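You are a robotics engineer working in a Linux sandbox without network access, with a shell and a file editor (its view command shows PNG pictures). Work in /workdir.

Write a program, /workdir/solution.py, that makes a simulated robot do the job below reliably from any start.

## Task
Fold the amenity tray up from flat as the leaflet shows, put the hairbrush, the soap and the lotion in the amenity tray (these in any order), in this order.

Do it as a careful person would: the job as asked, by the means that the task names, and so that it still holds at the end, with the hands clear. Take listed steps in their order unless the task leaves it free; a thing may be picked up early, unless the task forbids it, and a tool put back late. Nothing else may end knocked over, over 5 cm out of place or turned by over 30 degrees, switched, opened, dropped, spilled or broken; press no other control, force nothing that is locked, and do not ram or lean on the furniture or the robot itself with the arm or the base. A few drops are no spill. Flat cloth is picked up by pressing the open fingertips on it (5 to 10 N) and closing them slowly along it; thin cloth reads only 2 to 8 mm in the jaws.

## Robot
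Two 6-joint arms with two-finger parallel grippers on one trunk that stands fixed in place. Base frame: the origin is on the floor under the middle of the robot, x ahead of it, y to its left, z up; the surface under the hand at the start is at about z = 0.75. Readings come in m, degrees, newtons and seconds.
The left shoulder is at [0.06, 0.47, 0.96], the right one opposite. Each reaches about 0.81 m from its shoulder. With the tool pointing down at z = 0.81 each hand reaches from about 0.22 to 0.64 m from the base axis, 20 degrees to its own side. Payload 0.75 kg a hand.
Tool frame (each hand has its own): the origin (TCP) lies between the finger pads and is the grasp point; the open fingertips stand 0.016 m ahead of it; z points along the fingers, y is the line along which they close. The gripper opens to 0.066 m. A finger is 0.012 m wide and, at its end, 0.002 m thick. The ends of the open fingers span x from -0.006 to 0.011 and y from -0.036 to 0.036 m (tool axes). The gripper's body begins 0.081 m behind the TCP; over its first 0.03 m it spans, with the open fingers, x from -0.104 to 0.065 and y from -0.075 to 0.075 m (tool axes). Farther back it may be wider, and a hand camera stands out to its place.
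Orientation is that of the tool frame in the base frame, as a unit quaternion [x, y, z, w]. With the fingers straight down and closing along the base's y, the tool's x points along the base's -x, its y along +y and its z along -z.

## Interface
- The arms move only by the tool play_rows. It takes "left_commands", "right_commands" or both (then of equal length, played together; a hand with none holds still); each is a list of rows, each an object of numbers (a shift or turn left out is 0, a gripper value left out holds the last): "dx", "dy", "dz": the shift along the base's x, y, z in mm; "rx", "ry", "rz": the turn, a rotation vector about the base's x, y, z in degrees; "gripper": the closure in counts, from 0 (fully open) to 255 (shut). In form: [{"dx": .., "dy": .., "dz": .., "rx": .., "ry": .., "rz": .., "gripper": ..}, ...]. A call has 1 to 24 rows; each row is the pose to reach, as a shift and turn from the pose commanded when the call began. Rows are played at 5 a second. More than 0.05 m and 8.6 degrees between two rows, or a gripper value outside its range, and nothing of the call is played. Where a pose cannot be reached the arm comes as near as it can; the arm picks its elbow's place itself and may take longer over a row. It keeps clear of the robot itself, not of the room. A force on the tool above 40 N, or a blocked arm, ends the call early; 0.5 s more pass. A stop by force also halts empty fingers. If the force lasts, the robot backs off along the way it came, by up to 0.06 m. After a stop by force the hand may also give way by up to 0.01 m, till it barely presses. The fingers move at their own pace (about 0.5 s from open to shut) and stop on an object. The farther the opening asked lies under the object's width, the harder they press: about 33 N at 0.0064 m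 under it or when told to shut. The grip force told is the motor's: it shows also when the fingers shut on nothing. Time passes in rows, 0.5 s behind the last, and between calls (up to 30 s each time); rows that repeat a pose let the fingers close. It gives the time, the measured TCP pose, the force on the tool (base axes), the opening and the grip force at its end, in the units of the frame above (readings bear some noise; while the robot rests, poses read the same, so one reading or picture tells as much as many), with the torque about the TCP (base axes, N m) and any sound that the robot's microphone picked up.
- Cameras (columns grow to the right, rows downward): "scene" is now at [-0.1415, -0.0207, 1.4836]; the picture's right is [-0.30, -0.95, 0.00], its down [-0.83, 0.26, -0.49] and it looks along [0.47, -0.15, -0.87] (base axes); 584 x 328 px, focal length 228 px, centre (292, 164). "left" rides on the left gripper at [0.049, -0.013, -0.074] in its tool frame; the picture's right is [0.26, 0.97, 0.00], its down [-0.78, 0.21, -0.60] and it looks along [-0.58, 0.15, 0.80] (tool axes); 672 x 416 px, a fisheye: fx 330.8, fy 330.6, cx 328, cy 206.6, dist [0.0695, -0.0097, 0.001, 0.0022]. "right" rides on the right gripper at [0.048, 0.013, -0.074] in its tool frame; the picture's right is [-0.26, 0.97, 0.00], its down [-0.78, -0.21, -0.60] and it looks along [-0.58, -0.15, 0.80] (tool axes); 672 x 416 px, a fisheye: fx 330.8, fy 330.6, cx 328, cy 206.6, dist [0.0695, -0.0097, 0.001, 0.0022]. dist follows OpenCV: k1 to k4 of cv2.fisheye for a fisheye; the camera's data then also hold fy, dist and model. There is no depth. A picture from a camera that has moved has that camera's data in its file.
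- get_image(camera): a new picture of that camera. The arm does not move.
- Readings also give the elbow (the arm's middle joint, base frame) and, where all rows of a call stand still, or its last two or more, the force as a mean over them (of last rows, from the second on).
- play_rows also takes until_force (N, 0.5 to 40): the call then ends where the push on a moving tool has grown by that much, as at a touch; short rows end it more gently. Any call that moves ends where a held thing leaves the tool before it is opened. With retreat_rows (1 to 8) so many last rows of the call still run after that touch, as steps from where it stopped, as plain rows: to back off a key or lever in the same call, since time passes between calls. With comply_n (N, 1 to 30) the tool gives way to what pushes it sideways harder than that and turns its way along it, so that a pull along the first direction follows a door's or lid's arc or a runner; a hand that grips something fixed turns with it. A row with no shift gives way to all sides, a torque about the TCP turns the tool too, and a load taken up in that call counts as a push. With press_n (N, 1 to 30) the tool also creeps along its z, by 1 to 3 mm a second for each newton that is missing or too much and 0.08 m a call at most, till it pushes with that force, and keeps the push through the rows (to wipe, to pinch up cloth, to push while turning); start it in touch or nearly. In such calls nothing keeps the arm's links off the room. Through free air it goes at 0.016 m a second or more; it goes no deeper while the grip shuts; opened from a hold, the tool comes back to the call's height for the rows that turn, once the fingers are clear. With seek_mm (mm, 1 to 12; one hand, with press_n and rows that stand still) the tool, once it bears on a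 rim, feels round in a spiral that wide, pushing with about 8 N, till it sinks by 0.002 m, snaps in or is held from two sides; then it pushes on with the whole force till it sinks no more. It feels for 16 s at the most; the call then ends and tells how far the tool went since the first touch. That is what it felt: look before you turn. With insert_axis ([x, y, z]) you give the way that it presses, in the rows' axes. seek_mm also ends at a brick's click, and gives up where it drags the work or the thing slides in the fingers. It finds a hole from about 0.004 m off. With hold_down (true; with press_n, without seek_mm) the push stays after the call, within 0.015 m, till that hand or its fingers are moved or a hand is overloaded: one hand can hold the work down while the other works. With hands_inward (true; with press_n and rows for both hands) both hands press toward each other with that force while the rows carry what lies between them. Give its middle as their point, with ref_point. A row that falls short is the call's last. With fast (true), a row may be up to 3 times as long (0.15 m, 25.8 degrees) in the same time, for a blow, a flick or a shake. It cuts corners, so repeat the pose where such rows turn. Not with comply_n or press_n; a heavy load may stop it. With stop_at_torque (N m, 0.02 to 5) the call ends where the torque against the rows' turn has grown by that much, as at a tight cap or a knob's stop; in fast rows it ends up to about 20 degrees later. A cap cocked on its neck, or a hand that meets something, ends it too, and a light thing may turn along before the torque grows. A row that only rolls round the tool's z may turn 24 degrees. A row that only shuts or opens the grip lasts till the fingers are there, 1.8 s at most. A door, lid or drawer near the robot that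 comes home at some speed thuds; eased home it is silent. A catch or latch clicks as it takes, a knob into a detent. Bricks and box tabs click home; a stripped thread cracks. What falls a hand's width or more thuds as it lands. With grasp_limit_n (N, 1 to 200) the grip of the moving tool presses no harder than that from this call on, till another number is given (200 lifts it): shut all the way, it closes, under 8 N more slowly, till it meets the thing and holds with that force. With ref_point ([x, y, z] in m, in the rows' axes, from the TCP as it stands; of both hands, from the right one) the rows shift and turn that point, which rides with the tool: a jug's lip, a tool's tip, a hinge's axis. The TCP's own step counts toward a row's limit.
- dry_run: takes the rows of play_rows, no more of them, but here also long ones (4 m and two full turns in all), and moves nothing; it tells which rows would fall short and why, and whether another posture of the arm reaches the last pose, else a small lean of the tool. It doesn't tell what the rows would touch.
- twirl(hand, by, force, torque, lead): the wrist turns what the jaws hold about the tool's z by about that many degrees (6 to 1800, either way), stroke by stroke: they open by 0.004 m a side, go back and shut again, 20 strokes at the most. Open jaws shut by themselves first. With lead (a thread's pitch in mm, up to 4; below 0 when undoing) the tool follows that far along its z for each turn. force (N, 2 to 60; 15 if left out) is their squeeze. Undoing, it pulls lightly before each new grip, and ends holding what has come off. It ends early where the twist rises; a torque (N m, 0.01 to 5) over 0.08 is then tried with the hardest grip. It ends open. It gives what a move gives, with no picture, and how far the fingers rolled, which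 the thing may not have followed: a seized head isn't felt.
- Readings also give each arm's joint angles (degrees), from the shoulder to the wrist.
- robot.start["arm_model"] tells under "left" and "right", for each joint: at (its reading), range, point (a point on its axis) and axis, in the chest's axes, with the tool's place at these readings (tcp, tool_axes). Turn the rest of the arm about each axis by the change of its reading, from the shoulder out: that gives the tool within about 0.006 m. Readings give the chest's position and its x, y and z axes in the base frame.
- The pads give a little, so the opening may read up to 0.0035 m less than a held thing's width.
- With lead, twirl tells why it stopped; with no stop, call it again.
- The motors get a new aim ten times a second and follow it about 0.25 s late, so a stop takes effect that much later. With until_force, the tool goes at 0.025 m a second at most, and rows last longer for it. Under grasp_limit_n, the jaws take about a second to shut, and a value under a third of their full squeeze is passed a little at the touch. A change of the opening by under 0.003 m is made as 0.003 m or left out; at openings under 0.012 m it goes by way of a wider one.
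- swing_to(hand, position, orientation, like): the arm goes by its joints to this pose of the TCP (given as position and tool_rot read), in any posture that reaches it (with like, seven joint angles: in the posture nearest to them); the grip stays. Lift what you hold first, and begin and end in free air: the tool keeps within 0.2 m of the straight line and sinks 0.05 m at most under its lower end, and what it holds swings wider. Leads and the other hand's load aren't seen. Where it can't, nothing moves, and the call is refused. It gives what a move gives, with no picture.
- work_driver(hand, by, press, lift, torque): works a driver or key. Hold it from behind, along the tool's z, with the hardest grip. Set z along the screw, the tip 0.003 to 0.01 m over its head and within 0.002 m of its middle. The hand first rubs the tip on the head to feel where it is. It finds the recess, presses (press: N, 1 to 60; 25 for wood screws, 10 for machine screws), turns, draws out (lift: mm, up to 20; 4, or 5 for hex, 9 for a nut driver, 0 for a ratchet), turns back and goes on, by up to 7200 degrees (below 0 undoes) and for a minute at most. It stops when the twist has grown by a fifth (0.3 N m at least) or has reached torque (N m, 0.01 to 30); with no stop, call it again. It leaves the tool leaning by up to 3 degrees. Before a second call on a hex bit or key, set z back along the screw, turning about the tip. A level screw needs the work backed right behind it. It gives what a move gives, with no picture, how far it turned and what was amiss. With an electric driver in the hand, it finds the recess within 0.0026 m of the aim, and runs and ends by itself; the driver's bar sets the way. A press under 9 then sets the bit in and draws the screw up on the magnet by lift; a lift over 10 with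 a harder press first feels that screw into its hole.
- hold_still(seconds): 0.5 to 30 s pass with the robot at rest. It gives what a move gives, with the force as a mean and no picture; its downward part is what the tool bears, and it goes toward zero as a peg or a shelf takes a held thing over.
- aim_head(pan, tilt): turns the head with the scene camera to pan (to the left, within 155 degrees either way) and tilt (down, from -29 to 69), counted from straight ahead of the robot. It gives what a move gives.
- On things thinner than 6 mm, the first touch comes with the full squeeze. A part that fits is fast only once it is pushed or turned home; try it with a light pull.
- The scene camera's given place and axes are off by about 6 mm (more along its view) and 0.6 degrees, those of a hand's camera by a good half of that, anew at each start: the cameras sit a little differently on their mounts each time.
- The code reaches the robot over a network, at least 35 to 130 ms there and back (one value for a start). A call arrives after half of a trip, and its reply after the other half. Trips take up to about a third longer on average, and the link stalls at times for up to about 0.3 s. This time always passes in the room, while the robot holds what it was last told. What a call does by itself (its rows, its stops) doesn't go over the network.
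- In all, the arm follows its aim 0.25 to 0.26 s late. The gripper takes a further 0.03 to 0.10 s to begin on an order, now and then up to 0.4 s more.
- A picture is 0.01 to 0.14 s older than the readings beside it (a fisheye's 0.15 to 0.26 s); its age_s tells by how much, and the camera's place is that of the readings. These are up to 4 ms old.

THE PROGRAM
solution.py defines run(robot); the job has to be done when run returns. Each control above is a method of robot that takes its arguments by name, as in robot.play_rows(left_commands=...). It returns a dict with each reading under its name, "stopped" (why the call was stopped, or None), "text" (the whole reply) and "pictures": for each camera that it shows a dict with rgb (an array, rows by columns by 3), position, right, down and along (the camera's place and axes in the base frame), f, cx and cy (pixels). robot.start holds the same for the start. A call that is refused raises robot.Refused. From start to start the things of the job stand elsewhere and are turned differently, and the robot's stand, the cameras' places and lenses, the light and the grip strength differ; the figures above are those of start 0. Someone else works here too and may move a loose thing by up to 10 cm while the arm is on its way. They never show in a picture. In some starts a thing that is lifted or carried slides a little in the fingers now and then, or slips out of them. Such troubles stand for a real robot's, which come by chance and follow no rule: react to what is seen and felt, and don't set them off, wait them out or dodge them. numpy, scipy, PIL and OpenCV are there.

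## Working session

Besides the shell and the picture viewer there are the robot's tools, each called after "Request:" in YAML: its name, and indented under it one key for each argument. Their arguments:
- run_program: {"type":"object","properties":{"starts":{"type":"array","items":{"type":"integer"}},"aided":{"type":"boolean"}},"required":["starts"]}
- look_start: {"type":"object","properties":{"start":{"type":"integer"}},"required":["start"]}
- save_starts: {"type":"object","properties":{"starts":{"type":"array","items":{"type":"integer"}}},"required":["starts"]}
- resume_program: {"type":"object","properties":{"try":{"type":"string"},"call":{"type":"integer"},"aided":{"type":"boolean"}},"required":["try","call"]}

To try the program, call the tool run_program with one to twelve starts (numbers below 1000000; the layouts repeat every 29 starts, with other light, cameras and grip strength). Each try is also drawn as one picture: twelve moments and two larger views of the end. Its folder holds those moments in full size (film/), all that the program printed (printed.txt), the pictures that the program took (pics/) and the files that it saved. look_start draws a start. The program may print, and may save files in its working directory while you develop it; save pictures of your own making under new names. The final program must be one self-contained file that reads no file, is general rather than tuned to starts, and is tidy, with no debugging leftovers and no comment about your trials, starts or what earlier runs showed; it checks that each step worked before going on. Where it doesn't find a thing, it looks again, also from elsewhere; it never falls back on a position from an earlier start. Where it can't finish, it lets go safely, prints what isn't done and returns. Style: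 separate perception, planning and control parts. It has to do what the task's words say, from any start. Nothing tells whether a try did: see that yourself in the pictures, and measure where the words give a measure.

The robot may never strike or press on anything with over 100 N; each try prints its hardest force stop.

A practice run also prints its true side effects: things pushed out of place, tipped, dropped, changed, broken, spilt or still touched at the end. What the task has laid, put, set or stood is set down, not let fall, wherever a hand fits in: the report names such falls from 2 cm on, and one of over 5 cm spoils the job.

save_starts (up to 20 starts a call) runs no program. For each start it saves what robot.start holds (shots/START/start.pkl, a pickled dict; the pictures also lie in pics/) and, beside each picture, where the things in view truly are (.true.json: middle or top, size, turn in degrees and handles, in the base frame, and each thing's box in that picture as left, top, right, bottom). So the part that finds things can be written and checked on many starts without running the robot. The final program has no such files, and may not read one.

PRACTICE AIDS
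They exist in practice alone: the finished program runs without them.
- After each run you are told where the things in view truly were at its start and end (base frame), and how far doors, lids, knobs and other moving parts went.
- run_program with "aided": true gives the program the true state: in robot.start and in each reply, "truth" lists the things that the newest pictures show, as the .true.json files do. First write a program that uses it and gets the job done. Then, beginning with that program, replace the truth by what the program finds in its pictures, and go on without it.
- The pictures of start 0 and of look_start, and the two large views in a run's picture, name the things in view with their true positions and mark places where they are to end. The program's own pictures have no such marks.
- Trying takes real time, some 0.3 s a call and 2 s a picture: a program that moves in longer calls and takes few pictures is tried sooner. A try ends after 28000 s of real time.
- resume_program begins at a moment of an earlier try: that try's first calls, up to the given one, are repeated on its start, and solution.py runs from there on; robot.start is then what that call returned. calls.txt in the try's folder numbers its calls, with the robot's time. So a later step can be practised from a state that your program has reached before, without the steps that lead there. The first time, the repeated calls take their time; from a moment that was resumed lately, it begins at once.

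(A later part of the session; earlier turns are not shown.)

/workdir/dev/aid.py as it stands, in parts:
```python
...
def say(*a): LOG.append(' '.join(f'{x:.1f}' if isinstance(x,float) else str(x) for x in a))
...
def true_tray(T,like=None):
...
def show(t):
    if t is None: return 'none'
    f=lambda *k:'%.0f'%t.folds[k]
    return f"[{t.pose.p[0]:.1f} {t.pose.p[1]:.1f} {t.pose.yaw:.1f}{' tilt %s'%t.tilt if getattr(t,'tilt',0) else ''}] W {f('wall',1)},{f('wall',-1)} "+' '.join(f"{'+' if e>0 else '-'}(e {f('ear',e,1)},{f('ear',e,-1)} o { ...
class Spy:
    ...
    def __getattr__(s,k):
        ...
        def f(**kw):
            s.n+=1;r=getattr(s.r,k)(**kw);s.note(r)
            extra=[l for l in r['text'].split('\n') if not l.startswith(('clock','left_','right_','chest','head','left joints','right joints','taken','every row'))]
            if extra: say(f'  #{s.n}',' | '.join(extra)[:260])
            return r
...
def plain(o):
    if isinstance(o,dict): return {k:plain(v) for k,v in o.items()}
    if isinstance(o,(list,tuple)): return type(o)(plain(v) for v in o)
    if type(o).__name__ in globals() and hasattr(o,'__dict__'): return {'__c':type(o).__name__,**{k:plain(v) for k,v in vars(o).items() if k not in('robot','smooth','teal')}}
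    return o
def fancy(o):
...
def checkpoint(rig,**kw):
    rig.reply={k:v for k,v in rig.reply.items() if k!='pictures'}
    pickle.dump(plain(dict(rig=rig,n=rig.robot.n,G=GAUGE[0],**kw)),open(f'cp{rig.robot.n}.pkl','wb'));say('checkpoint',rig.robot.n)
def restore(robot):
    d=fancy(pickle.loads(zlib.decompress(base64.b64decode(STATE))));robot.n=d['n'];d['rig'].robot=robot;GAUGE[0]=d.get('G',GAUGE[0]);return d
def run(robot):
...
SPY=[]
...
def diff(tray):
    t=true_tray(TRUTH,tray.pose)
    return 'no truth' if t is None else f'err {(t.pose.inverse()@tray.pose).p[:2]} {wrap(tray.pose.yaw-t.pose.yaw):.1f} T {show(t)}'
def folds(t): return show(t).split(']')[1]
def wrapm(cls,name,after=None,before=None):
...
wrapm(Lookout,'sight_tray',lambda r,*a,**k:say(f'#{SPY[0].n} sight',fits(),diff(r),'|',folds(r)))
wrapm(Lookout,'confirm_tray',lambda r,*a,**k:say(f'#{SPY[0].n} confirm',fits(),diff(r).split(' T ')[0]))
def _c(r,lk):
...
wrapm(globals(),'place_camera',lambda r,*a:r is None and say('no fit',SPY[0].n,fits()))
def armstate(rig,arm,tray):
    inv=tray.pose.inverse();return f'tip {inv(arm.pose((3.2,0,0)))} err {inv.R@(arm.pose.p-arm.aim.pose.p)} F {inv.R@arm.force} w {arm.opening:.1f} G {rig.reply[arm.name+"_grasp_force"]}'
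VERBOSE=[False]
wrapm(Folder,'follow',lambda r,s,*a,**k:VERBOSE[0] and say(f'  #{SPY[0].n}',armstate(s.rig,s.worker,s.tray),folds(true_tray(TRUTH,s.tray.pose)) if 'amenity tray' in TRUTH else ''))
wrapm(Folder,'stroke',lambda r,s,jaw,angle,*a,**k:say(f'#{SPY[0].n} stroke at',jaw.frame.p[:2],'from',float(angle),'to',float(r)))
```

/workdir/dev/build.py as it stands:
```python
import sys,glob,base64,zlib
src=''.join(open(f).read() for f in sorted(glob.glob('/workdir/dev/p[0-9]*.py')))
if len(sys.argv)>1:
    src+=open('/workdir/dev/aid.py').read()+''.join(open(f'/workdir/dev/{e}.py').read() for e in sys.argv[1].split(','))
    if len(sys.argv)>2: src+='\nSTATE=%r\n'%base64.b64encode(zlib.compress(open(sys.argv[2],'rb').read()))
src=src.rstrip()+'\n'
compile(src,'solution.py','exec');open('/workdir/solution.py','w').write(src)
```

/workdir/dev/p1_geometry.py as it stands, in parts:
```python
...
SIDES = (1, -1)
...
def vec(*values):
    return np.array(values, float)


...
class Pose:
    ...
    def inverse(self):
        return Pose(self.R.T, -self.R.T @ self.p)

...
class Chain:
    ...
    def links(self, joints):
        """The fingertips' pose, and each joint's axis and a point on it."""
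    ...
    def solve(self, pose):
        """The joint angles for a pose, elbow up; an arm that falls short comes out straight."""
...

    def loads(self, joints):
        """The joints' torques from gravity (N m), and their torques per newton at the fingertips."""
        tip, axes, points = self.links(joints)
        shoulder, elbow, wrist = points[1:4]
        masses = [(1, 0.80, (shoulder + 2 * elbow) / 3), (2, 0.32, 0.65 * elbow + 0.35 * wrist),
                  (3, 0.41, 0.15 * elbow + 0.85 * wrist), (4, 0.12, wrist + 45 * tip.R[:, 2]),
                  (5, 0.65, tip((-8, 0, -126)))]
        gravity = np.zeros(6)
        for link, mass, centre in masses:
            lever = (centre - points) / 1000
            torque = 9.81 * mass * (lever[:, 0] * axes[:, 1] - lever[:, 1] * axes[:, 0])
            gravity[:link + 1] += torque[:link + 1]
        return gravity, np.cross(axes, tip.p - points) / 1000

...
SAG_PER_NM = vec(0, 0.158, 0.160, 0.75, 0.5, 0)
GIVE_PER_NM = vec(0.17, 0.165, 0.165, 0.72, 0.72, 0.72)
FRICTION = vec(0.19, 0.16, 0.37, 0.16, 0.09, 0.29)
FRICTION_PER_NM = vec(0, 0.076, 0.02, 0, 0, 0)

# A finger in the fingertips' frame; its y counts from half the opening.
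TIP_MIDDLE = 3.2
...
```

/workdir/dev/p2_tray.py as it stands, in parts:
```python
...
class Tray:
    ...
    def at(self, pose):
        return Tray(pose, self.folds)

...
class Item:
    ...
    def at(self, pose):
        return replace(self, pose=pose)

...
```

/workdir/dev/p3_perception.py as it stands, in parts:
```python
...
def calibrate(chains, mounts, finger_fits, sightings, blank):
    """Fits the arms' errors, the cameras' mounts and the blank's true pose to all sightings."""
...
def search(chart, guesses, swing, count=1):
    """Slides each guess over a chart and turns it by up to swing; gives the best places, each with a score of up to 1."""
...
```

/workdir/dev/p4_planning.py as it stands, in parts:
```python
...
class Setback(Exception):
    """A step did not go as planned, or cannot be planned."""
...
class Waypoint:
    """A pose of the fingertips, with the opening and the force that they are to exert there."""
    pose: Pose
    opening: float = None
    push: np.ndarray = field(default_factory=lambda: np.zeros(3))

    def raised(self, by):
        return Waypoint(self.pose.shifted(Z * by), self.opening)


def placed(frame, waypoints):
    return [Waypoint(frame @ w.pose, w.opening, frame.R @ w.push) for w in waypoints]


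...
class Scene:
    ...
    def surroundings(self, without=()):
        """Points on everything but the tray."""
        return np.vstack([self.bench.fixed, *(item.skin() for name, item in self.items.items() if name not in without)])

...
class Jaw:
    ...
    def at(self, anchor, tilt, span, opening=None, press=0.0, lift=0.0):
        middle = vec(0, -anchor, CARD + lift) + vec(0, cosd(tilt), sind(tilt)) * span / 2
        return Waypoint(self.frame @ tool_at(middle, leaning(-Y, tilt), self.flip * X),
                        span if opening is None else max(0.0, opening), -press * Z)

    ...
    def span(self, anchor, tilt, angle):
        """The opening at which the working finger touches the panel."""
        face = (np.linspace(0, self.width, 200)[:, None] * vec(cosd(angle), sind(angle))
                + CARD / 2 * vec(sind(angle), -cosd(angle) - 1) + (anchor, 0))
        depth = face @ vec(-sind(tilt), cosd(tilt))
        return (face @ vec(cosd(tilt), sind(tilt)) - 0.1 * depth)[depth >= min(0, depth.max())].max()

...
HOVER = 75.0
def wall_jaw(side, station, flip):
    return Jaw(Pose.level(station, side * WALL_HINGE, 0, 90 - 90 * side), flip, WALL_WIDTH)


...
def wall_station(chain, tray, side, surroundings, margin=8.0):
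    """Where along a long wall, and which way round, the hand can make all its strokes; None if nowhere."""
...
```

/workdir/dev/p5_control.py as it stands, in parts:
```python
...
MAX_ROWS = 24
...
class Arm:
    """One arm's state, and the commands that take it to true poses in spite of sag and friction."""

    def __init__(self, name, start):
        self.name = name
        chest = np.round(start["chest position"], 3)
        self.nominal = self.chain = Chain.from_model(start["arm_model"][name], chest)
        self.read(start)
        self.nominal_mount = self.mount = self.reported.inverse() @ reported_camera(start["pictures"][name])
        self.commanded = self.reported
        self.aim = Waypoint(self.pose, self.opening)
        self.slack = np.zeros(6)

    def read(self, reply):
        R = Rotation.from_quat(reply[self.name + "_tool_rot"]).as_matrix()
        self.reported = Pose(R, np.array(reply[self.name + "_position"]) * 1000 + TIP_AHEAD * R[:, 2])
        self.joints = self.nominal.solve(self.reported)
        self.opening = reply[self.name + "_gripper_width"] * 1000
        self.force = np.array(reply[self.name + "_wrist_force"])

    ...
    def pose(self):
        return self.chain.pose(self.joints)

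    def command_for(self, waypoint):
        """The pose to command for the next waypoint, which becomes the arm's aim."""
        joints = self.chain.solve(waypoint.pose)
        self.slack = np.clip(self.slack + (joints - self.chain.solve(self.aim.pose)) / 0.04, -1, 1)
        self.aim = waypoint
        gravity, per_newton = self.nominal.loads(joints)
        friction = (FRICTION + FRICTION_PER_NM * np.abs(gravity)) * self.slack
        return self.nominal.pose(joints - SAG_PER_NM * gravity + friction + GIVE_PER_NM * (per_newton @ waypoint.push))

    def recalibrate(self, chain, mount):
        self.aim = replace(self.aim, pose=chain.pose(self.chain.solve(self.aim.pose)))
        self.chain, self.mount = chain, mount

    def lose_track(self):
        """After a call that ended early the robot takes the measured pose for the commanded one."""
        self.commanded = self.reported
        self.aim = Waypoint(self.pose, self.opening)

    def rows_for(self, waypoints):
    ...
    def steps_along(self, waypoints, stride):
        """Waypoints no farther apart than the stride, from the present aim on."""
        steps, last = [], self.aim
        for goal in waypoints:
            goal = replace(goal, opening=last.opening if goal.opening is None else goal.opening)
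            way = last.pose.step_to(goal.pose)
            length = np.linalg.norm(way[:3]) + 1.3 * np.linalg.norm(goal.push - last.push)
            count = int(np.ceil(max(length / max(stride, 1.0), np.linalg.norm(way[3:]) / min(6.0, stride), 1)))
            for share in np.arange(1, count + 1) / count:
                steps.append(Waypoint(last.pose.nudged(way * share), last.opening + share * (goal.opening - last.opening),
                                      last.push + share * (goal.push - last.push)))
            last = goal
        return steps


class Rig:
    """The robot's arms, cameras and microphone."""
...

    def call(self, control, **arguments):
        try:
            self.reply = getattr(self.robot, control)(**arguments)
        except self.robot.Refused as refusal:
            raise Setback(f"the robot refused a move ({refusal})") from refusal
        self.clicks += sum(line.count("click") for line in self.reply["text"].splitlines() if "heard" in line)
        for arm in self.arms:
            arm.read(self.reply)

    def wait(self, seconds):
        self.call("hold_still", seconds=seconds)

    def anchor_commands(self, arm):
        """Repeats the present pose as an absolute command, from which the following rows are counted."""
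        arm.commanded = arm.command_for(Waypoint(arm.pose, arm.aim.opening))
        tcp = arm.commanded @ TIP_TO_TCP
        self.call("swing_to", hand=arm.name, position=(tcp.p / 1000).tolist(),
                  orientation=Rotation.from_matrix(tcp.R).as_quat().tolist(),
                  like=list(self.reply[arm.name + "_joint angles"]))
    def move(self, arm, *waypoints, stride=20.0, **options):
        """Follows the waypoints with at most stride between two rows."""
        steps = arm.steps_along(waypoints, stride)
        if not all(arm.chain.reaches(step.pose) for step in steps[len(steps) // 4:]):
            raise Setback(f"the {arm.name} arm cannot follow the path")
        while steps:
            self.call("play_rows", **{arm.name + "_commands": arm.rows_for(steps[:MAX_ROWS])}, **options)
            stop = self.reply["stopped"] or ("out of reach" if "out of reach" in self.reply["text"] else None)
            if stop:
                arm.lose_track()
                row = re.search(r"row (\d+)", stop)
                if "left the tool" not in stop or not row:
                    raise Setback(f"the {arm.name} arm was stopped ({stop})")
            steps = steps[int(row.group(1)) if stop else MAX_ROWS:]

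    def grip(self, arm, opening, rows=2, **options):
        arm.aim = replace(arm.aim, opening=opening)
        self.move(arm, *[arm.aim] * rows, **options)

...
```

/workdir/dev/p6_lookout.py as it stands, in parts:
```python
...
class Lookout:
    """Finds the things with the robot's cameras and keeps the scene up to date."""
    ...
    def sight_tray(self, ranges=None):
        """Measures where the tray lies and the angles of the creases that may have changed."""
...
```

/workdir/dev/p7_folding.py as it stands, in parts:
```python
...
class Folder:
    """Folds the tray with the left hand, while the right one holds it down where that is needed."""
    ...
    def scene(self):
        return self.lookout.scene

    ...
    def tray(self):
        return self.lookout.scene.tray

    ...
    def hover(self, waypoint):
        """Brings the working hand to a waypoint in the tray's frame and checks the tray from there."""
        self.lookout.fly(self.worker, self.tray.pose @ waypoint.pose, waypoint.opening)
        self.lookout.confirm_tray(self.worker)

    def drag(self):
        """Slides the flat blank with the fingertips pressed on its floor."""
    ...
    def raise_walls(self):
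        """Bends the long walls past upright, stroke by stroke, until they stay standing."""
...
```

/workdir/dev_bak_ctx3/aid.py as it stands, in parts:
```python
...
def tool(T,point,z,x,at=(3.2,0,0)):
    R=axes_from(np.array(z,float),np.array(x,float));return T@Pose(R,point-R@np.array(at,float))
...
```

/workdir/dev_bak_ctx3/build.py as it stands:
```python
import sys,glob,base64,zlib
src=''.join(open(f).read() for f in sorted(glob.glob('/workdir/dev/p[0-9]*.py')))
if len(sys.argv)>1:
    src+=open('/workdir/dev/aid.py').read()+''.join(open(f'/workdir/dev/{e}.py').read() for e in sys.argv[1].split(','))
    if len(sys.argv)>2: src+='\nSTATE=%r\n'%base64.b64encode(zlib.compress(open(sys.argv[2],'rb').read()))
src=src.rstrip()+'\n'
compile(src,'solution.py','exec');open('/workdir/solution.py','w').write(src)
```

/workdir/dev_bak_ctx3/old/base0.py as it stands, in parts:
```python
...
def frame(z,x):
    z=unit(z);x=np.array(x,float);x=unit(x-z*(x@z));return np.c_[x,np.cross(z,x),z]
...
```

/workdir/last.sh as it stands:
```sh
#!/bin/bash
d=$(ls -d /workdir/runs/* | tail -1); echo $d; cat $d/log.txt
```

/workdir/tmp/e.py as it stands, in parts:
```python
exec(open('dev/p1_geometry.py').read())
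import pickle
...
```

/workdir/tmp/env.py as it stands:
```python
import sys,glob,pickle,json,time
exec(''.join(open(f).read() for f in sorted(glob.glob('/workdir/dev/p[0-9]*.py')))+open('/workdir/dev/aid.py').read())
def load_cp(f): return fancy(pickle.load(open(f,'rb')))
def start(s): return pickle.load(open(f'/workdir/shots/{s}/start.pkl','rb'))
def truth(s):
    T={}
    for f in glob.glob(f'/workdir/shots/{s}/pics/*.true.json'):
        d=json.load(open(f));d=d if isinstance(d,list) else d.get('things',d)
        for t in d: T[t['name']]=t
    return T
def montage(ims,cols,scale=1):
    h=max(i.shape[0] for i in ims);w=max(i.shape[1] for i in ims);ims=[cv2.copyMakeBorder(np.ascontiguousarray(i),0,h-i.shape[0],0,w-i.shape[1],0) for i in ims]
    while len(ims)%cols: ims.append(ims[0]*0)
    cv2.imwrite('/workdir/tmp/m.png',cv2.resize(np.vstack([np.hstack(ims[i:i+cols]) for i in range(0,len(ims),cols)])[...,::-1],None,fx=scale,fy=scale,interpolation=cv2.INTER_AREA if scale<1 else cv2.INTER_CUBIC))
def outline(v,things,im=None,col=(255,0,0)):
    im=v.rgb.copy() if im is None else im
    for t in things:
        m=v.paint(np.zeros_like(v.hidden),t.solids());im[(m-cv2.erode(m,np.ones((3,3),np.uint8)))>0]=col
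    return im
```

```bash
cd /workdir; cat > tmp/ed.py <<'E'
D='/workdir/dev/'
P1,P2,P3,P4,P5,P6,P7,P8,P9,AID=[D+n+'.py' for n in('p1_geometry','p2_tray','p3_perception','p4_planning','p5_control','p6_lookout','p7_folding','p8_packing','p9_run','aid')]
def sub(f,a,b):
    s=open(f).read();assert s.count(a)==1,(f,a,s.count(a));open(f,'w').write(s.replace(a,b))
def between(f,a,b,new):
    s=open(f).read();i=s.index(a);j=s.index(b,i) if b else len(s);open(f,'w').write(s[:i]+new+s[j:])
def append(f,new): open(f,'a').write(new)
E
python3 - <<'E'
exec(open('/workdir/tmp/ed.py').read())
between(P5,'    def command_for','    def recalibrate','''    def command_for(self, waypoint):
        """The pose to command for the next waypoint, which becomes the arm's aim."""
        joints = self.chain.solve(waypoint.pose)
        gravity, per_newton = self.nominal.loads(joints)
        target = joints - SAG_PER_NM * gravity + GIVE_PER_NM * (per_newton @ waypoint.push)
        self.slack = np.clip(self.slack + (target - self.target) / 0.04, -1, 1)
        self.aim, self.target = waypoint, target
        return self.nominal.pose(target + (PLAY + PLAY_PER_NM * np.abs(gravity)) * self.slack)

''')
sub(P5,'self.slack = np.zeros(6)','self.target, self.slack = self.joints, np.zeros(6)')
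sub(P1,'FRICTION = ','PLAY = ');sub(P1,'FRICTION_PER_NM = ','PLAY_PER_NM = ')
sub(P5,'in spite of sag and friction','in spite of sag and play')
between(P5,'    def call(self','    def wait','''    def call(self, control, **arguments):
        """Calls a control; raises a setback if that ends early, unless a thing merely left the fingers."""
        try:
            self.reply = getattr(self.robot, control)(**arguments)
        except self.robot.Refused as refusal:
            raise Setback(f"the robot refused a move ({refusal})") from refusal
        text = self.reply["text"]
        self.clicks += sum(line.count("click") for line in text.splitlines() if "heard" in line)
        stop = self.reply["stopped"] or ("out of reach" if "out of reach" in text else "")
        for arm in self.arms:
            arm.read(self.reply)
            if stop and (arm.name + "_commands" in arguments or f"({arm.name} hand)" in text):
                arm.lose_track()
        if stop and "left the tool" not in stop:
            raise Setback(f"a move was stopped ({stop})")
        return stop

''')
between(P5,'        while steps:','    def grip','''        while steps:
            stop = self.call("play_rows", **{arm.name + "_commands": arm.rows_for(steps[:MAX_ROWS])}, **options)
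            row = re.search(r"row (\\d+)", stop)
            steps = steps[int(row.group(1)) if row else MAX_ROWS:]

''')
sub(AID,"'taken','every row')","'taken','every row','stops so far')")
sub(AID,"if extra: say(f'  #{s.n}',' | '.join(extra)[:260])","if extra or r.get('stopped'): say(f'  #{s.n}',' | '.join(extra)[:200],'>>',(r.get('stopped') or '')[:80])")
between(AID,'def armstate',"wrapm(Folder,'stroke'",'''def armstate(rig,arm,tray):
    inv=tray.pose.inverse();i=lambda v:'%.0f,%.0f,%.0f'%tuple(v)
    return f'tip {i(inv(arm.pose((3.2,0,0))))} e {i(inv.R@(arm.pose.p-arm.aim.pose.p))} F {i(inv.R@arm.force)} w {arm.opening:.1f}/{arm.aim.opening:.0f} G {rig.reply[arm.name+"_grasp_force"]:.0f}'
VERBOSE=[0];PART=[lambda t:'W %.0f,%.0f'%(t.folds['wall',1],t.folds['wall',-1])]
def detail(s):
    t=true_tray(TRUTH,s.tray.pose);say(f'  #{SPY[0].n}',armstate(s.rig,s.worker,s.tray),*([PART[0](t),'slid %.0f,%.0f'%tuple((s.tray.pose.inverse()@t.pose).p[:2]),t.tilt or ''] if t else []))
_follow=Folder.follow
def follow(s,ws,**k):
    if not VERBOSE[0] or len(ws)<=VERBOSE[0]: _follow(s,ws,**k);return VERBOSE[0] and s.worker.aim.push.any() and detail(s)
    for i in range(0,len(ws),VERBOSE[0]): _follow(s,ws[i:i+VERBOSE[0]],**k);detail(s)
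Folder.follow=follow
''')
sub(AID,"def restore(robot):\n    d=fancy(pickle.loads(zlib.decompress(base64.b64decode(STATE))));robot.n=d['n'];d['rig'].robot=robot;","def restore(robot):\n    d=fancy(pickle.loads(zlib.decompress(base64.b64decode(STATE))));robot.n=d['n'];d['rig'].robot=robot;d['lk'].rig=d['rig'];")
sub(AID,"if k not in('robot','smooth','teal')","if k not in('robot','smooth','teal','rig','overview')")
sub(AID,"wrapm(Lookout,'confirm_tray',lambda r,*a,**k:say(","wrapm(Lookout,'confirm_tray',lambda r,*a,**k:VERBOSE[0] and say(")
sub(AID,"def folds(t): return show(t).split(']')[1]","def folds(t): return short(show(t).split(']')[1])\ndef short(s): return re.sub(r' ?[+-]\\(e (-?[01]|nan),(-?[01]|nan) o (-?[01]|nan),(-?[01]|nan),(-?[01]|nan)\\)','',s)")
sub(AID,"T {show(t)}'","T {short(show(t))}'")
E
cat > dev/e1.py <<'E'
def experiment(robot):
    rig=Rig(robot);lk=Lookout(rig);lk.calibrate();checkpoint(rig,lk=lk)
    VERBOSE[0]=6
    fo=Folder(rig,lk);lk.sight_tray();st=fo.stroke;n=[0]
    def limited(*a,**k):
        n[0]+=1
        if n[0]>6: raise Setback('enough')
        return st(*a,**k)
    fo.stroke=limited
    fo.raise_walls();checkpoint(rig,lk=lk)
E
python3 dev/build.py e1; rm -rf runs/00[0-3]* runs/00[5-8]*; ls runs/056_start0/pics | wc -l
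```

```text
164
```

Request:
run_program:
  starts: [0]
  aided: true

```text
start 0: the program ran to its end; ended at 400 s after 203 calls; force stops 0; side effects: none; picture: runs/057_start0/film.png
truly, at the start (base frame, m): amenity tray middle [0.47, 0.234, 0.751], turned -136.0 degrees; hairbrush middle [0.452, -0.265, 0.768], turned 112.0 degrees; amenity tray inside top [0.473, 0.231, 0.753], turned -136.0 degrees; soap middle [0.39, -0.333, 0.769], turned 112.0 degrees; lotion middle [0.357, -0.25, 0.795], turned 112.0 degrees; amenity tray right front ear middle [0.327, 0.208, 0.751], turned to 0.0 degrees (shut 90.0, open 0.0); amenity tray right outer wall middle [0.382, 0.148, 0.751], turned to 0.0 degrees (shut 90.0, open 0.0); amenity tray right wall top middle [0.363, 0.129, 0.751], turned to -0.0 degrees (shut 90.0, open 0.0); amenity tray right inner wall middle [0.344, 0.111, 0.751], turned to -0.0 degrees (shut 90.0, open 0.0); amenity tray front wall middle [0.412, 0.293, 0.751], turned to -0.0 degrees (shut 90.0, open 0.0); amenity tray right back ear middle [0.441, 0.091, 0.751], turned to -0.0 degrees (shut 90.0, open 0.0); amenity tray back wall middle [0.528, 0.174, 0.751], turned to -0.0 degrees (shut 90.0, open 0.0); toiletries board middle [0.408, -0.283, 0.754], turned 112.0 degrees; amenity tray left front ear middle [0.499, 0.377, 0.751], turned to -0.0 degrees (shut 90.0, open 0.0); amenity tray left outer wall middle [0.558, 0.319, 0.751], turned to 0.0 degrees (shut 90.0, open 0.0); folding leaflet middle [0.635, -0.217, 0.883], turned -89.0 degrees
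truly, at the end (base frame, m): amenity tray middle [0.433, 0.249, 0.751], turned -135.0 degrees; hairbrush middle [0.452, -0.265, 0.768], turned 112.0 degrees; amenity tray inside top [0.436, 0.246, 0.753], turned -135.0 degrees; soap middle [0.39, -0.333, 0.769], turned 112.0 degrees; lotion middle [0.357, -0.25, 0.795], turned 112.0 degrees; amenity tray right outer wall middle [0.347, 0.162, 0.752], turned to 0.5 degrees (shut 90.0, open 0.0); amenity tray right wall top middle [0.327, 0.142, 0.752], turned to -0.0 degrees (shut 90.0, open 0.0); amenity tray right front ear middle [0.29, 0.221, 0.752], turned to 0.4 degrees (shut 90.0, open 0.0); amenity tray front wall middle [0.374, 0.307, 0.752], turned to 1.0 degrees (shut 90.0, open 0.0); amenity tray right inner wall middle [0.308, 0.123, 0.752], turned to -0.0 degrees (shut 90.0, open 0.0); amenity tray right back ear middle [0.406, 0.106, 0.753], turned to 0.0 degrees (shut 90.0, open 0.0); amenity tray back wall middle [0.492, 0.19, 0.753], turned to 4.4 degrees (shut 90.0, open 0.0); amenity tray left outer wall middle [0.519, 0.336, 0.752], turned to 0.2 degrees (shut 90.0, open 0.0); amenity tray left front ear middle [0.46, 0.392, 0.752], turned to 0.0 degrees (shut 90.0, open 0.0); amenity tray left back ear middle [0.576, 0.277, 0.753], turned to 0.2 degrees (shut 90.0, open 0.0); amenity tray left wall top middle [0.538, 0.355, 0.752], turned to -0.1 degrees (shut 90.0, open 0.0)
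truly, parts that move: amenity tray right front ear turns from 90 (shut) to 0 (open) degrees: 0 at the start, 0 to 0.4 on the way, 0.4 at the end; amenity tray right outer wall turns from 90 (shut) to 0 (open) degrees: 0 at the start, 0 to 0.7 on the way, 0.5 at the end; amenity tray right wall top turns from 90 (shut) to 0 (open) degrees: -0 at the start, -0 to -0 on the way, -0 at the end; amenity tray right inner wall turns from 90 (shut) to 0 (open) degrees: -0 at the start, -0 to -0 on the way, -0 at the end; amenity tray front wall turns from 90 (shut) to 0 (open) degrees: -0 at the start, -0 to 1 on the way, 1 at the end; amenity tray right back ear turns from 90 (shut) to 0 (open) degrees: -0 at the start, -0 to 0.1 on the way, 0 at the end; amenity tray back wall turns from 90 (shut) to 0 (open) degrees: -0 at the start, -0 to 19.4 on the way, 4.4 at the end; amenity tray left front ear turns from 90 (shut) to 0 (open) degrees: -0 at the start, -0 to -0 on the way, 0 at the end
```

```bash
cd /workdir; ./last.sh | cut -c1-200 | head -120
```

```text
/workdir/runs/057_start0
no fit 37 0.000 0.000 0.096
gauge [6.8 4.1 0.3]
head err [10.6 -3.9  0. ] front 281.9
left [-0.8  0.2 -0.7  1.9 -0.5  4.8] [ 2.8  2.2 -2.8 -0.1  0.4  0.5]
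right [-2.  -0.2 -0.7  6.6 -1.1  1.9] [-2.1  1.2  4.4  0.2 -0.1  0.1]
checkpoint 64
#70 sight 0.000 0.000 0.000 err [-0.9 -0.2] -0.1 T [476.7 238.1 44.5] W -0,-0 |  W 0,0
#73 confirm 0.000 err [-1.   0.5] -0.1
#83 sight 0.000 err [-0.5  0.2] -0.1 T [446.3 253.9 43.7] W 0,0 |  W 0,0
#86 confirm 0.000 err [-0.8 -0.1] -0.3
  #89 tip -1,76,2 e -1,1,1 F -2,6,18 w 62.6/63 G 0 W 0,0 slid 1,0 
  #90 tip -1,76,3 e -1,1,0 F -3,7,24 w 62.4/63 G 0 W 0,0 slid 1,0 
  #91 tip -1,76,3 e -1,1,1 F -2,7,25 w 61.5/55 G 9 W 1,0 slid 1,0 
  #92 tip -1,72,9 e -1,-3,-1 F -2,5,23 w 54.5/55 G 0 W 0,0 slid 1,1 
  #93 tip -1,70,16 e -1,-2,-1 F -2,6,22 w 53.3/55 G 0 W 0,0 slid 1,1 
  #94 tip -1,65,21 e -1,-1,-0 F -2,8,23 w 52.4/53 G 0 W 0,0 slid 1,1 
  #95 tip -1,63,23 e -1,-1,-0 F -3,10,24 w 52.2/52 G 0 W 0,0 slid 1,1 
#97 stroke at [ 0. 59.] from 0.0 to 59.4
#103 sight 0.000 err [-1.1 -0.6] -0.0 T [447.2 253.8 43.4] W 1,0 |  W 0,-2
#106 confirm 0.000 err [-1.4  0.5] -0.0
  #109 tip -1,-76,2 e -1,-0,0 F 1,-5,10 w 65.4/63 G 0 W 1,0 slid 1,-0 
  #110 tip -1,-76,3 e -1,-0,0 F 2,-6,14 w 65.2/63 G 0 W 1,0 slid 1,-0 
  #111 tip -1,-75,3 e -1,0,0 F 1,-5,14 w 62.9/55 G 9 W 1,0 slid 1,-0 
  #112 tip -2,-64,8 e -2,10,-1 F -1,5,22 w 54.9/55 G 2 W 1,0 slid -1,10 
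  #113 tip -3,-62,15 e -3,9,-2 F -1,5,20 w 54.0/55 G 0 W 1,0 slid -1,10 
  #114 tip -3,-61,22 e -3,4,-0 F -2,3,13 w 53.2/54 G 0 W 1,0 slid 0,6 
  #115 tip -2,-61,23 e -2,2,-0 F -2,8,25 w 52.5/53 G 0 W 1,0 slid -0,5 
#117 stroke at [  0. -59.] from -1.8 to 58.8
#123 sight 0.000 err [-0.3 -0.3] -0.0 T [443.2 255.4 44.2] W 1,1 |  W 0,-1
#126 confirm 0.000 err [0.1 0.4] -0.1
  #129 tip 1,-76,2 e 1,-0,0 F 1,-4,10 w 62.9/63 G 0 W 1,1 slid -0,-0 
  #130 tip 1,-76,3 e 1,-0,0 F 1,-6,13 w 62.7/63 G 0 W 1,1 slid -0,-0 
  #131 tip 0,-76,3 e 0,-0,1 F 1,-5,14 w 61.7/55 G 9 W 1,2 slid -0,-0 
  #132 tip -0,-72,9 e -0,3,-0 F 0,-2,16 w 54.6/55 G 0 W 1,0 slid -0,1 
  #133 tip -0,-69,16 e -0,3,-1 F 2,-4,14 w 53.9/55 G 0 W 1,0 slid -1,1 
  #134 tip -0,-65,23 e -0,1,1 F 0,-3,10 w 53.9/53 G 0 W 1,0 slid -1,1 
  #135 tip -0,-64,24 e -0,1,1 F -1,3,23 w 53.2/52 G 0 W 1,0 slid -1,1 
#137 stroke at [  0. -59.] from -0.9 to 58.7
#143 sight 0.000 err [-1.1 -0.3] -0.1 T [440.4 254.1 45.0] W 0,1 |  W 1,-1
#146 confirm 0.000 err [-0.2  0.4] 0.1
  #149 tip 1,-74,2 e 1,2,0 F 1,-2,12 w 65.2/63 G 8 W 0,1 slid 0,-0 
  #150 tip 1,-74,3 e 1,2,0 F 2,-4,16 w 65.2/63 G 7 W 0,2 slid 0,-0 
  #151 tip 0,-74,3 e 0,2,0 F 2,-5,15 w 65.1/55 G 10 W 0,3 slid 0,-0 
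  #152 tip 0,-72,10 e 0,1,1 F 2,-8,14 w 63.6/55 G 10 W 0,19 slid 0,1 
  #153 tip -0,-67,16 e -0,3,-1 F 2,-5,12 w 55.9/55 G 0 W 0,4 slid 0,3 
  #154 tip -0,-63,23 e -0,2,1 F -0,-2,13 w 55.9/55 G 0 W 0,4 slid 0,3 
  #155 tip -0,-60,23 e -0,2,-1 F -1,6,22 w 51.1/54 G 0 W 0,4 slid 0,2 
#157 stroke at [  0. -59.] from -0.9 to 60.9
#163 sight 0.000 err [-0.1 -0.1] -0.2 T [437.6 254.6 46.1] W 0,4 |  W 0,2
#166 confirm 0.000 err [-0.5 -0.6] 0.0
  #169 tip 1,77,2 e 1,1,0 F -1,6,18 w 62.2/63 G 0 W 0,4 slid 1,1 
  #170 tip 1,77,3 e 1,1,0 F -1,5,23 w 62.2/63 G 0 W 0,4 slid 1,1 
  #171 tip 1,76,3 e 1,1,0 F -1,8,26 w 61.0/55 G 10 W 1,4 slid 1,1 
  #172 tip 1,74,9 e 1,-1,-0 F -1,5,23 w 57.1/55 G 0 W 0,4 slid 1,1 
  #173 tip 1,70,16 e 1,-2,-1 F -0,8,25 w 53.1/55 G 0 W 0,4 slid 1,1 
  #174 tip 1,66,21 e 1,-1,-0 F -2,9,24 w 52.4/53 G 0 W 0,4 slid 1,1 
  #175 tip 1,64,23 e 1,-0,0 F -2,7,24 w 52.4/52 G 0 W 0,4 slid 1,1 
#177 stroke at [ 0. 59.] from 0.3 to 59.3
#183 sight 0.000 err [-0.5 -0.1] -0.0 T [438.4 254.0 45.7] W 0,4 |  W -1,3
#186 confirm 0.000 err [-0.7 -0.6] -0.1
  #189 tip -0,78,2 e -0,2,0 F -0,8,20 w 65.0/63 G 0 W 0,4 slid 1,1 
  #190 tip 0,77,3 e 0,2,0 F -3,9,25 w 64.5/63 G 0 W 0,4 slid 1,1 
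  #191 tip -0,76,3 e -0,1,0 F -2,6,25 w 61.7/55 G 9 W 1,4 slid 1,1 
  #192 tip 0,72,9 e 0,-3,-0 F -2,4,22 w 54.5/55 G 0 W 1,4 slid 1,1 
  #193 tip -0,69,16 e -0,-2,-1 F -2,6,23 w 53.3/55 G 0 W 1,4 slid 1,1 
  #194 tip -0,65,21 e -0,-1,-0 F -3,7,23 w 52.6/53 G 0 W 1,4 slid 1,1 
  #195 tip -0,63,23 e -0,-1,-0 F -3,8,25 w 52.4/52 G 0 W 1,4 slid 1,1 
#197 stroke at [ 0. 59.] from -0.7 to 58.8
#203 sight 0.000 err [-0.7 -0.2] -0.1 T [439.6 252.5 45.5] W 1,4 |  W 0,2
Traceback (most recent call last):
  File "solution.py", line 1770, in run
    try: experiment(spy)
         ~~~~~~~~~~^^^^^
  File "solution.py", line 1830, in experiment
    fo.raise_walls();checkpoint(rig,lk=lk)
    ~~~~~~~~~~~~~~^^
  File "solution.py", line 1687, in raise_walls
    reached = self.stroke(jaw, angle, lambda anchor, tilt: wall_profile(jaw, upright, side, anchor, tilt, goals[side]),
  File "solution.py", line 1827, in limited
    if n[0]>6: raise Setback('enough')
               ^^^^^^^^^^^^^^^^^^^^^^^
<run_path>.Setback: enough

calls 203 real 365.3
```

```bash
cd /workdir; cat > dev/e2.py <<'E'
def jd(rig,arm,tag):
    q=arm.joints;c=arm.nominal.solve(arm.commanded);g,pn=arm.nominal.loads(q);tip,axes,pts=arm.nominal.links(q)
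    tcp=tip.p-16*tip.R[:,2];M=np.array(rig.reply[arm.name+'_moment']);tau=np.cross(axes,tcp-pts)/1000@arm.force+axes@M
    f=lambda v,n=2:' '.join(f'{x:5.{n}f}' for x in v)
    say(tag,'| d',f((c-q+SAG_PER_NM*g)[:5]),'| tau',f(-tau[:5],1),'| want',f((pn@arm.aim.push)[:5],1),'| s',f(arm.slack[:5],0),'| err',f((q-arm.chain.solve(arm.aim.pose))[:5]),'Fz',arm.force[2])
def experiment(robot):
    d=restore(robot);rig,lk=d['rig'],d['lk'];fo=Folder(rig,lk);L=rig.left
    lk.sight_tray();fo.drag();checkpoint(rig,lk=lk)
    for side in SIDES:
        jaw=wall_jaw(side,*wall_station(L.chain,fo.tray,side,fo.scene.surroundings()));fo.hover(jaw.at(20,-2,66,lift=HOVER))
        fo.follow([jaw.at(25,-2,66,lift=8)]);jd(rig,L,'air ');say(L.joints,L.nominal.loads(L.joints)[0])
        fo.follow([jaw.at(25,-2,66)],stride=3);jd(rig,L,'down')
        for N in (10,20,28): fo.follow([jaw.at(25,-2,66,press=N)],stride=10);jd(rig,L,f'N {N}')
        for t in (2,8,16,30,40,30): fo.follow([jaw.at(25,t,66,press=28)],stride=3);jd(rig,L,f't {t:2}')
        fo.follow([jaw.at(25,30,66,lift=8),jaw.at(25,0,66,lift=HOVER)])
E
python3 dev/build.py e2 runs/057_start0/cp64.pkl
```

```text
(no output)
```

Request:
resume_program:
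  try: "057_start0"
  call: 64
  aided: true

```text
start 0: the program ran to its end; ended at 208 s after 49 calls; force stops 0; side effects: none; picture: runs/058_start0/film.png
truly, at the start (base frame, m): amenity tray middle [0.47, 0.234, 0.751], turned -136.0 degrees; hairbrush middle [0.452, -0.265, 0.768], turned 112.0 degrees; amenity tray inside top [0.473, 0.231, 0.753], turned -136.0 degrees; soap middle [0.39, -0.333, 0.769], turned 112.0 degrees; lotion middle [0.357, -0.25, 0.795], turned 112.0 degrees; amenity tray right front ear middle [0.327, 0.208, 0.751], turned to 0.0 degrees (shut 90.0, open 0.0); amenity tray right outer wall middle [0.382, 0.148, 0.751], turned to 0.0 degrees (shut 90.0, open 0.0); amenity tray right wall top middle [0.363, 0.129, 0.751], turned to -0.0 degrees (shut 90.0, open 0.0); amenity tray right inner wall middle [0.344, 0.111, 0.751], turned to -0.0 degrees (shut 90.0, open 0.0); amenity tray front wall middle [0.412, 0.293, 0.751], turned to -0.0 degrees (shut 90.0, open 0.0); amenity tray right back ear middle [0.441, 0.091, 0.751], turned to -0.0 degrees (shut 90.0, open 0.0); amenity tray back wall middle [0.528, 0.174, 0.751], turned to -0.0 degrees (shut 90.0, open 0.0); toiletries board middle [0.408, -0.283, 0.754], turned 112.0 degrees; amenity tray left front ear middle [0.499, 0.377, 0.751], turned to -0.0 degrees (shut 90.0, open 0.0); amenity tray left outer wall middle [0.558, 0.319, 0.751], turned to 0.0 degrees (shut 90.0, open 0.0); folding leaflet middle [0.635, -0.217, 0.883], turned -89.0 degrees
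truly, at the end (base frame, m): amenity tray middle [0.441, 0.25, 0.751], turned -136.0 degrees; hairbrush middle [0.452, -0.265, 0.768], turned 112.0 degrees; amenity tray inside top [0.444, 0.247, 0.753], turned -136.0 degrees; soap middle [0.39, -0.333, 0.769], turned 112.0 degrees; lotion middle [0.357, -0.25, 0.795], turned 112.0 degrees; amenity tray back wall middle [0.499, 0.19, 0.752], turned to 0.0 degrees (shut 90.0, open 0.0); amenity tray left back ear middle [0.584, 0.275, 0.752], turned to 0.1 degrees (shut 90.0, open 0.0); amenity tray right back ear middle [0.411, 0.108, 0.752], turned to 0.1 degrees (shut 90.0, open 0.0); amenity tray left outer wall middle [0.529, 0.335, 0.752], turned to 0.0 degrees (shut 90.0, open 0.0); amenity tray right outer wall middle [0.353, 0.165, 0.752], turned to 0.0 degrees (shut 90.0, open 0.0); amenity tray front wall middle [0.383, 0.31, 0.752], turned to 0.0 degrees (shut 90.0, open 0.0); amenity tray left wall top middle [0.549, 0.354, 0.752], turned to -0.0 degrees (shut 90.0, open 0.0); amenity tray right wall top middle [0.333, 0.146, 0.752], turned to -0.0 degrees (shut 90.0, open 0.0); amenity tray left inner wall middle [0.568, 0.373, 0.752], turned to -0.0 degrees (shut 90.0, open 0.0); amenity tray left front ear middle [0.471, 0.393, 0.752], turned to 0.1 degrees (shut 90.0, open 0.0); amenity tray right inner wall middle [0.314, 0.128, 0.752], turned to -0.0 degrees (shut 90.0, open 0.0)
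truly, parts that move: amenity tray right front ear turns from 90 (shut) to 0 (open) degrees: 0 at the start, 0 to 0.1 on the way, 0.1 at the end; amenity tray right outer wall turns from 90 (shut) to 0 (open) degrees: 0 at the start, 0 to 0 on the way, 0 at the end; amenity tray right wall top turns from 90 (shut) to 0 (open) degrees: -0 at the start, -0 to -0 on the way, -0 at the end; amenity tray right inner wall turns from 90 (shut) to 0 (open) degrees: -0 at the start, -0 to -0 on the way, -0 at the end; amenity tray front wall turns from 90 (shut) to 0 (open) degrees: -0 at the start, -0 to -0 on the way, 0 at the end; amenity tray right back ear turns from 90 (shut) to 0 (open) degrees: -0 at the start, -0 to 0.1 on the way, 0.1 at the end; amenity tray back wall turns from 90 (shut) to 0 (open) degrees: -0 at the start, -0 to -0 on the way, 0 at the end; amenity tray left front ear turns from 90 (shut) to 0 (open) degrees: -0 at the start, -0 to 0.1 on the way, 0.1 at the end
```

```bash
cd /workdir; ./last.sh | cut -c1-200 | head -50
```

```text
/workdir/runs/058_start0
#70 sight 0.000 err [-0.7  0. ] -0.1 T [476.7 238.1 44.5] W -0,-0 |  W 0,0
#83 sight 0.000 0.000 err [-0.9  0.1] -0.1 T [448.3 253.4 44.2] W 0,0 |  W 0,0
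checkpoint 83
air  | d  0.29  0.84  0.15  0.15 -0.03 | tau   0.2   0.5   0.3   0.0   0.0 | want   0.0   0.0   0.0   0.0   0.0 | s     1     1     1     1    -1 | err -0.10 -0.23  0.10  0.01 -0.06 Fz 1.2
[ 26.8  25.  115.1  -1.   38.7  64.8] [0.  6.  2.4 0.  0.  0. ]
down | d  0.31  1.23  0.00  0.07 -0.02 | tau   0.8   3.3   1.1   0.3  -0.6 | want   0.0   0.0   0.0   0.0   0.0 | s     1     1     1     1    -1 | err -0.13 -0.62  0.42  0.09 -0.07 Fz 10.5
N 10 | d  0.28  1.75  0.51  0.20 -0.26 | tau   0.3   6.2   2.7   0.1  -0.6 | want   0.0   3.8   1.9   0.0   0.0 | s     1     1     1     1    -0 | err -0.10 -0.51  0.23 -0.03  0.26 Fz 18.3
N 20 | d  0.26  2.36  0.83  0.21 -0.19 | tau   0.9   7.8   3.4   0.3  -0.7 | want   0.0   7.5   3.8   0.0   0.1 | s     1     1     1     1     0 | err -0.09 -0.51  0.22 -0.03  0.26 Fz 22.7
N 28 | d  0.23  2.83  1.14  0.35 -0.23 | tau   0.2  10.0   4.4   0.3  -0.9 | want   0.0  10.5   5.4   0.0   0.1 | s     1     1     1     1     1 | err -0.06 -0.48  0.16 -0.16  0.37 Fz 29.2
t  2 | d  0.27  2.58  0.15 -0.02  0.19 | tau   0.0   8.3   1.5  -0.1  -1.2 | want   0.0  10.6   5.2   0.1  -0.3 | s     1     1    -1    -1     1 | err -0.08 -0.21  0.29 -0.04 -0.32 Fz 24.4
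t  8 | d  0.40  2.56  0.13 -0.26 -0.26 | tau   0.2   7.9   1.8   0.1  -1.3 | want   0.0  10.6   4.9   0.3  -0.9 | s     1     1    -1    -1     1 | err -0.21 -0.17  0.26  0.32 -0.30 Fz 22.5
t 16 | d  0.28  2.69  0.01  0.06 -0.77 | tau   0.3   8.6   1.5   0.3  -2.3 | want   0.0  10.6   4.5   0.5  -1.7 | s     1     1    -1    -1     1 | err -0.09 -0.26  0.30  0.14 -0.38 Fz 24.7
t 30 | d  0.47  2.88 -0.24 -0.04 -1.40 | tau   0.4   8.4   0.7   0.3  -3.6 | want   0.0  10.7   3.8   0.8  -3.0 | s     1     1    -1    -1     1 | err -0.28 -0.38  0.43  0.45 -0.70 Fz 24.5
t 40 | d  0.42  3.06 -0.50  0.14 -1.75 | tau   0.1   9.0   0.4   0.3  -4.6 | want   0.0  10.8   3.3   0.9  -3.8 | s     1     1    -1    -1     1 | err -0.23 -0.51  0.61  0.40 -0.94 Fz 26.4
t 30 | d -0.05  1.25  0.82  0.47 -1.92 | tau   0.2   6.6   1.7   0.4  -2.1 | want   0.0  10.7   3.7   0.8  -3.0 | s    -1    -1     1     1    -1 | err -0.14 -0.22  0.21  0.26 -0.36 Fz 17.9
air  | d -0.42  0.70  0.83  0.04 -0.35 | tau   0.1   0.9   0.8   0.1   0.2 | want   0.0   0.0   0.0   0.0   0.0 | s    -1     1     1    -1    -1 | err  0.23  0.09 -0.40 -0.20  0.26 Fz 1.3
[32.6 46.2 73.5 -2.8 63.1 71.8] [ 0.   8.3  3.1  0.1 -0.  -0. ]
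down | d -0.37  1.12  0.40 -0.09 -0.16 | tau  -0.5   3.3   1.7  -0.1   0.1 | want   0.0   0.0   0.0   0.0   0.0 | s    -1     1     1    -1    -1 | err  0.18 -0.33  0.03 -0.07  0.07 Fz 6.1
N 10 | d -0.30  2.02  0.61  0.02  0.07 | tau  -0.2   7.7   3.9   0.0   0.2 | want   0.0   5.1   2.5   0.1  -0.1 | s    -1     1     1     0    -1 | err  0.11 -0.40  0.23  0.09 -0.24 Fz 14.5
N 20 | d -0.27  2.94  0.86  0.10  0.17 | tau  -0.3  10.3   5.4  -0.1   0.4 | want   0.0  10.1   5.0   0.1  -0.2 | s    -1     1     1     1    -1 | err  0.08 -0.48  0.39  0.17 -0.41 Fz 19.2
N 28 | d -0.21  3.62  1.17 -0.04  0.13 | tau   0.0  12.5   6.5   0.0   0.5 | want   0.0  14.2   7.0   0.2  -0.3 | s    -1     1     1     1    -1 | err  0.02 -0.49  0.41  0.35 -0.44 Fz 23.3
t  2 | d -0.37  1.69  1.51  0.36  0.05 | tau  -0.3   7.0   5.4  -0.0   1.2 | want   0.0  14.2   7.1   0.1   0.1 | s    -1    -1     1     1    -1 | err  0.18 -0.13  0.10 -0.12 -0.06 Fz 11.8
t  8 | d -0.37  1.42  2.12  0.32 -0.40 | tau  -0.0   7.5   5.5  -0.0   1.1 | want   0.0  14.1   7.4  -0.0   0.7 | s    -1    -1     1     1    -1 | err  0.18  0.17 -0.46 -0.19  0.81 Fz 13.4
t 16 | d -0.36  1.68  1.75  0.13  0.36 | tau  -0.1   7.6   6.0  -0.1   1.6 | want   0.0  14.1   7.8  -0.3   1.4 | s    -1    -1     1     1    -1 | err  0.17 -0.07 -0.03 -0.16  0.61 Fz 13.3
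t 30 | d -0.11  1.81  1.81 -0.28  0.28 | tau   0.2   7.5   6.2  -0.4   1.6 | want   0.0  13.9   8.2  -0.6   1.8 | s    -1    -1     1     1    -1 | err -0.08 -0.17 -0.03  0.01  0.97 Fz 13.4
t 40 | d -0.67  1.98  1.72  1.84 -0.55 | tau  -0.7   7.7   4.9  -0.4  -1.2 | want   0.0  13.9   8.2  -0.7  -1.9 | s    -1    -1     1     1     1 | err  0.48 -0.34  0.05 -2.22 -0.85 Fz 16.0
t 30 | d  0.48  3.15  0.75 -2.19  0.77 | tau  -0.3  10.3   4.5  -0.4   0.4 | want   0.0  13.9   8.2  -0.6   1.7 | s     1     1    -1    -1     1 | err -0.29 -0.17  0.18  1.60  0.67 Fz 23.6
calls 113 real 74.5
```

```bash
cd /workdir
python3 - <<'E'
exec(open('/workdir/tmp/ed.py').read())
between(P5,'    def command_for','    def recalibrate','''    def command_for(self, waypoint):
        """The pose to command for the next waypoint, which becomes the arm's aim."""
        joints = self.chain.solve(waypoint.pose)
        self.slack = np.clip(self.slack + (joints - self.chain.solve(self.aim.pose)) / 0.04, -1, 1)
        self.aim = waypoint
        gravity, per_newton = self.nominal.loads(joints, Y * waypoint.aside)
        pushing = per_newton @ waypoint.push
        friction = (FRICTION + FRICTION_PER_NM * np.abs(gravity - pushing)) * self.slack
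        return self.nominal.pose(joints - SAG_PER_NM * gravity + GIVE_PER_NM * pushing + friction)

''')
sub(P5,'self.target, self.slack = self.joints, np.zeros(6)','self.slack = np.zeros(6)')
sub(P5,'sag and play','sag and friction')
sub(P5,"last.push + share * (goal.push - last.push)))","last.push + share * (goal.push - last.push), goal.aside))")
between(P1,'GIVE_PER_NM','# A finger in','''GIVE_PER_NM = vec(0.25, 0.245, 0.25, 0.65, 0.65, 0.65)
FRICTION = vec(0.19, 0.16, 0.37, 0.16, 0.09, 0.29)
FRICTION_PER_NM = vec(0.03, 0.076, 0.02, 0.1, 0.15, 0)

''')
sub(P1,'''def loads(self, joints):
        """The joints' torques from gravity (N m), and their torques per newton at the fingertips."""''','''def loads(self, joints, contact):
        """The joints' torques from gravity (N m), and their torques per newton at a point of the tool."""''')
sub(P1,'np.cross(axes, tip.p - points)','np.cross(axes, tip(contact) - points)')
sub(P4,'''with the opening and the force that they are to exert there."""''','''with the opening and the force that they are to exert there.

    aside is how far along the tool's y from their middle that force acts.
    """''')
sub(P4,"lambda: np.zeros(3))\n","lambda: np.zeros(3))\n    aside: float = 0.0\n")
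sub(P4,"[Waypoint(frame @ w.pose, w.opening, frame.R @ w.push) for w in waypoints]","[replace(w, pose=frame @ w.pose, push=frame.R @ w.push) for w in waypoints]")
sub(P4,"max(0.0, opening), -press * Z)","max(0.0, opening), -press * Z, self.flip * span / 2)")
E
cat > dev/e2.py <<'E'
def experiment(robot):
    d=restore(robot);rig,lk=d['rig'],d['lk'];fo=Folder(rig,lk);L=rig.left
    for side in SIDES:
      jaw=wall_jaw(side,*wall_station(L.chain,fo.tray,side,fo.scene.surroundings()))
      for t0,G,N in((-1,10,28),(-1,14,28),(-1,18,28),(-2,14,28),(-2,18,28),(-3,14,28),(-3,18,28),(0,14,28)):
        a=14.6;fo.hover(jaw.at(a,-2,66,lift=HOVER));th=lambda:true_tray(TRUTH,fo.tray.pose).folds['wall',side]
        fo.follow([jaw.at(a,t0-1,66,lift=8)]);fo.follow([jaw.at(a,t0-1,66)],stride=3);sp=jaw.span(a,t0,0)
        fo.follow([jaw.at(a,t0-1,66,press=10),jaw.at(a,t0-1,sp,press=10)],stride=10);fo.follow([jaw.at(a,t0,sp,press=N)],stride=8)
        s=f'{side} t0 {t0} G {G}: th0 {th():.1f} M {(jaw.frame.R.T@fo.tray.pose.R.T@np.array(rig.reply["left_moment"]))[0]:.2f} Fz {L.force[2]:.0f} w {L.opening:.1f}'
        fo.follow([jaw.at(a,t0,sp-1,sp-14,press=N)],grasp_limit_n=G);a=L.opening-jaw.width+0.7
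        def st(): return f' | {th():.1f} w {L.opening:.1f} G {rig.reply["left_grasp_force"]:.0f} F {L.force[2]:.0f}'
        s+=st()
        for t in (3,6,6):
            fo.follow([jaw.at(a,t,a+jaw.width-1,sp-14,press=N)],stride=3);s+=st()
        fo.follow([jaw.at(a,0,L.opening,press=15),jaw.at(a,0,66,press=5),jaw.at(a,0,66,lift=10)],grasp_limit_n=200);say(s)
E
python3 dev/build.py e2 runs/058_start0/cp83.pkl; python3 -c "
exec(open('/workdir/tmp/env.py').read())
for f in (1,-1):
    w=wall_jaw(1,0,f).at(15,0,60,press=1);print(w.pose(Y*w.aside))"
```

```text
[-3.2 44.   3. ]
[ 3.2 44.   3. ]
```

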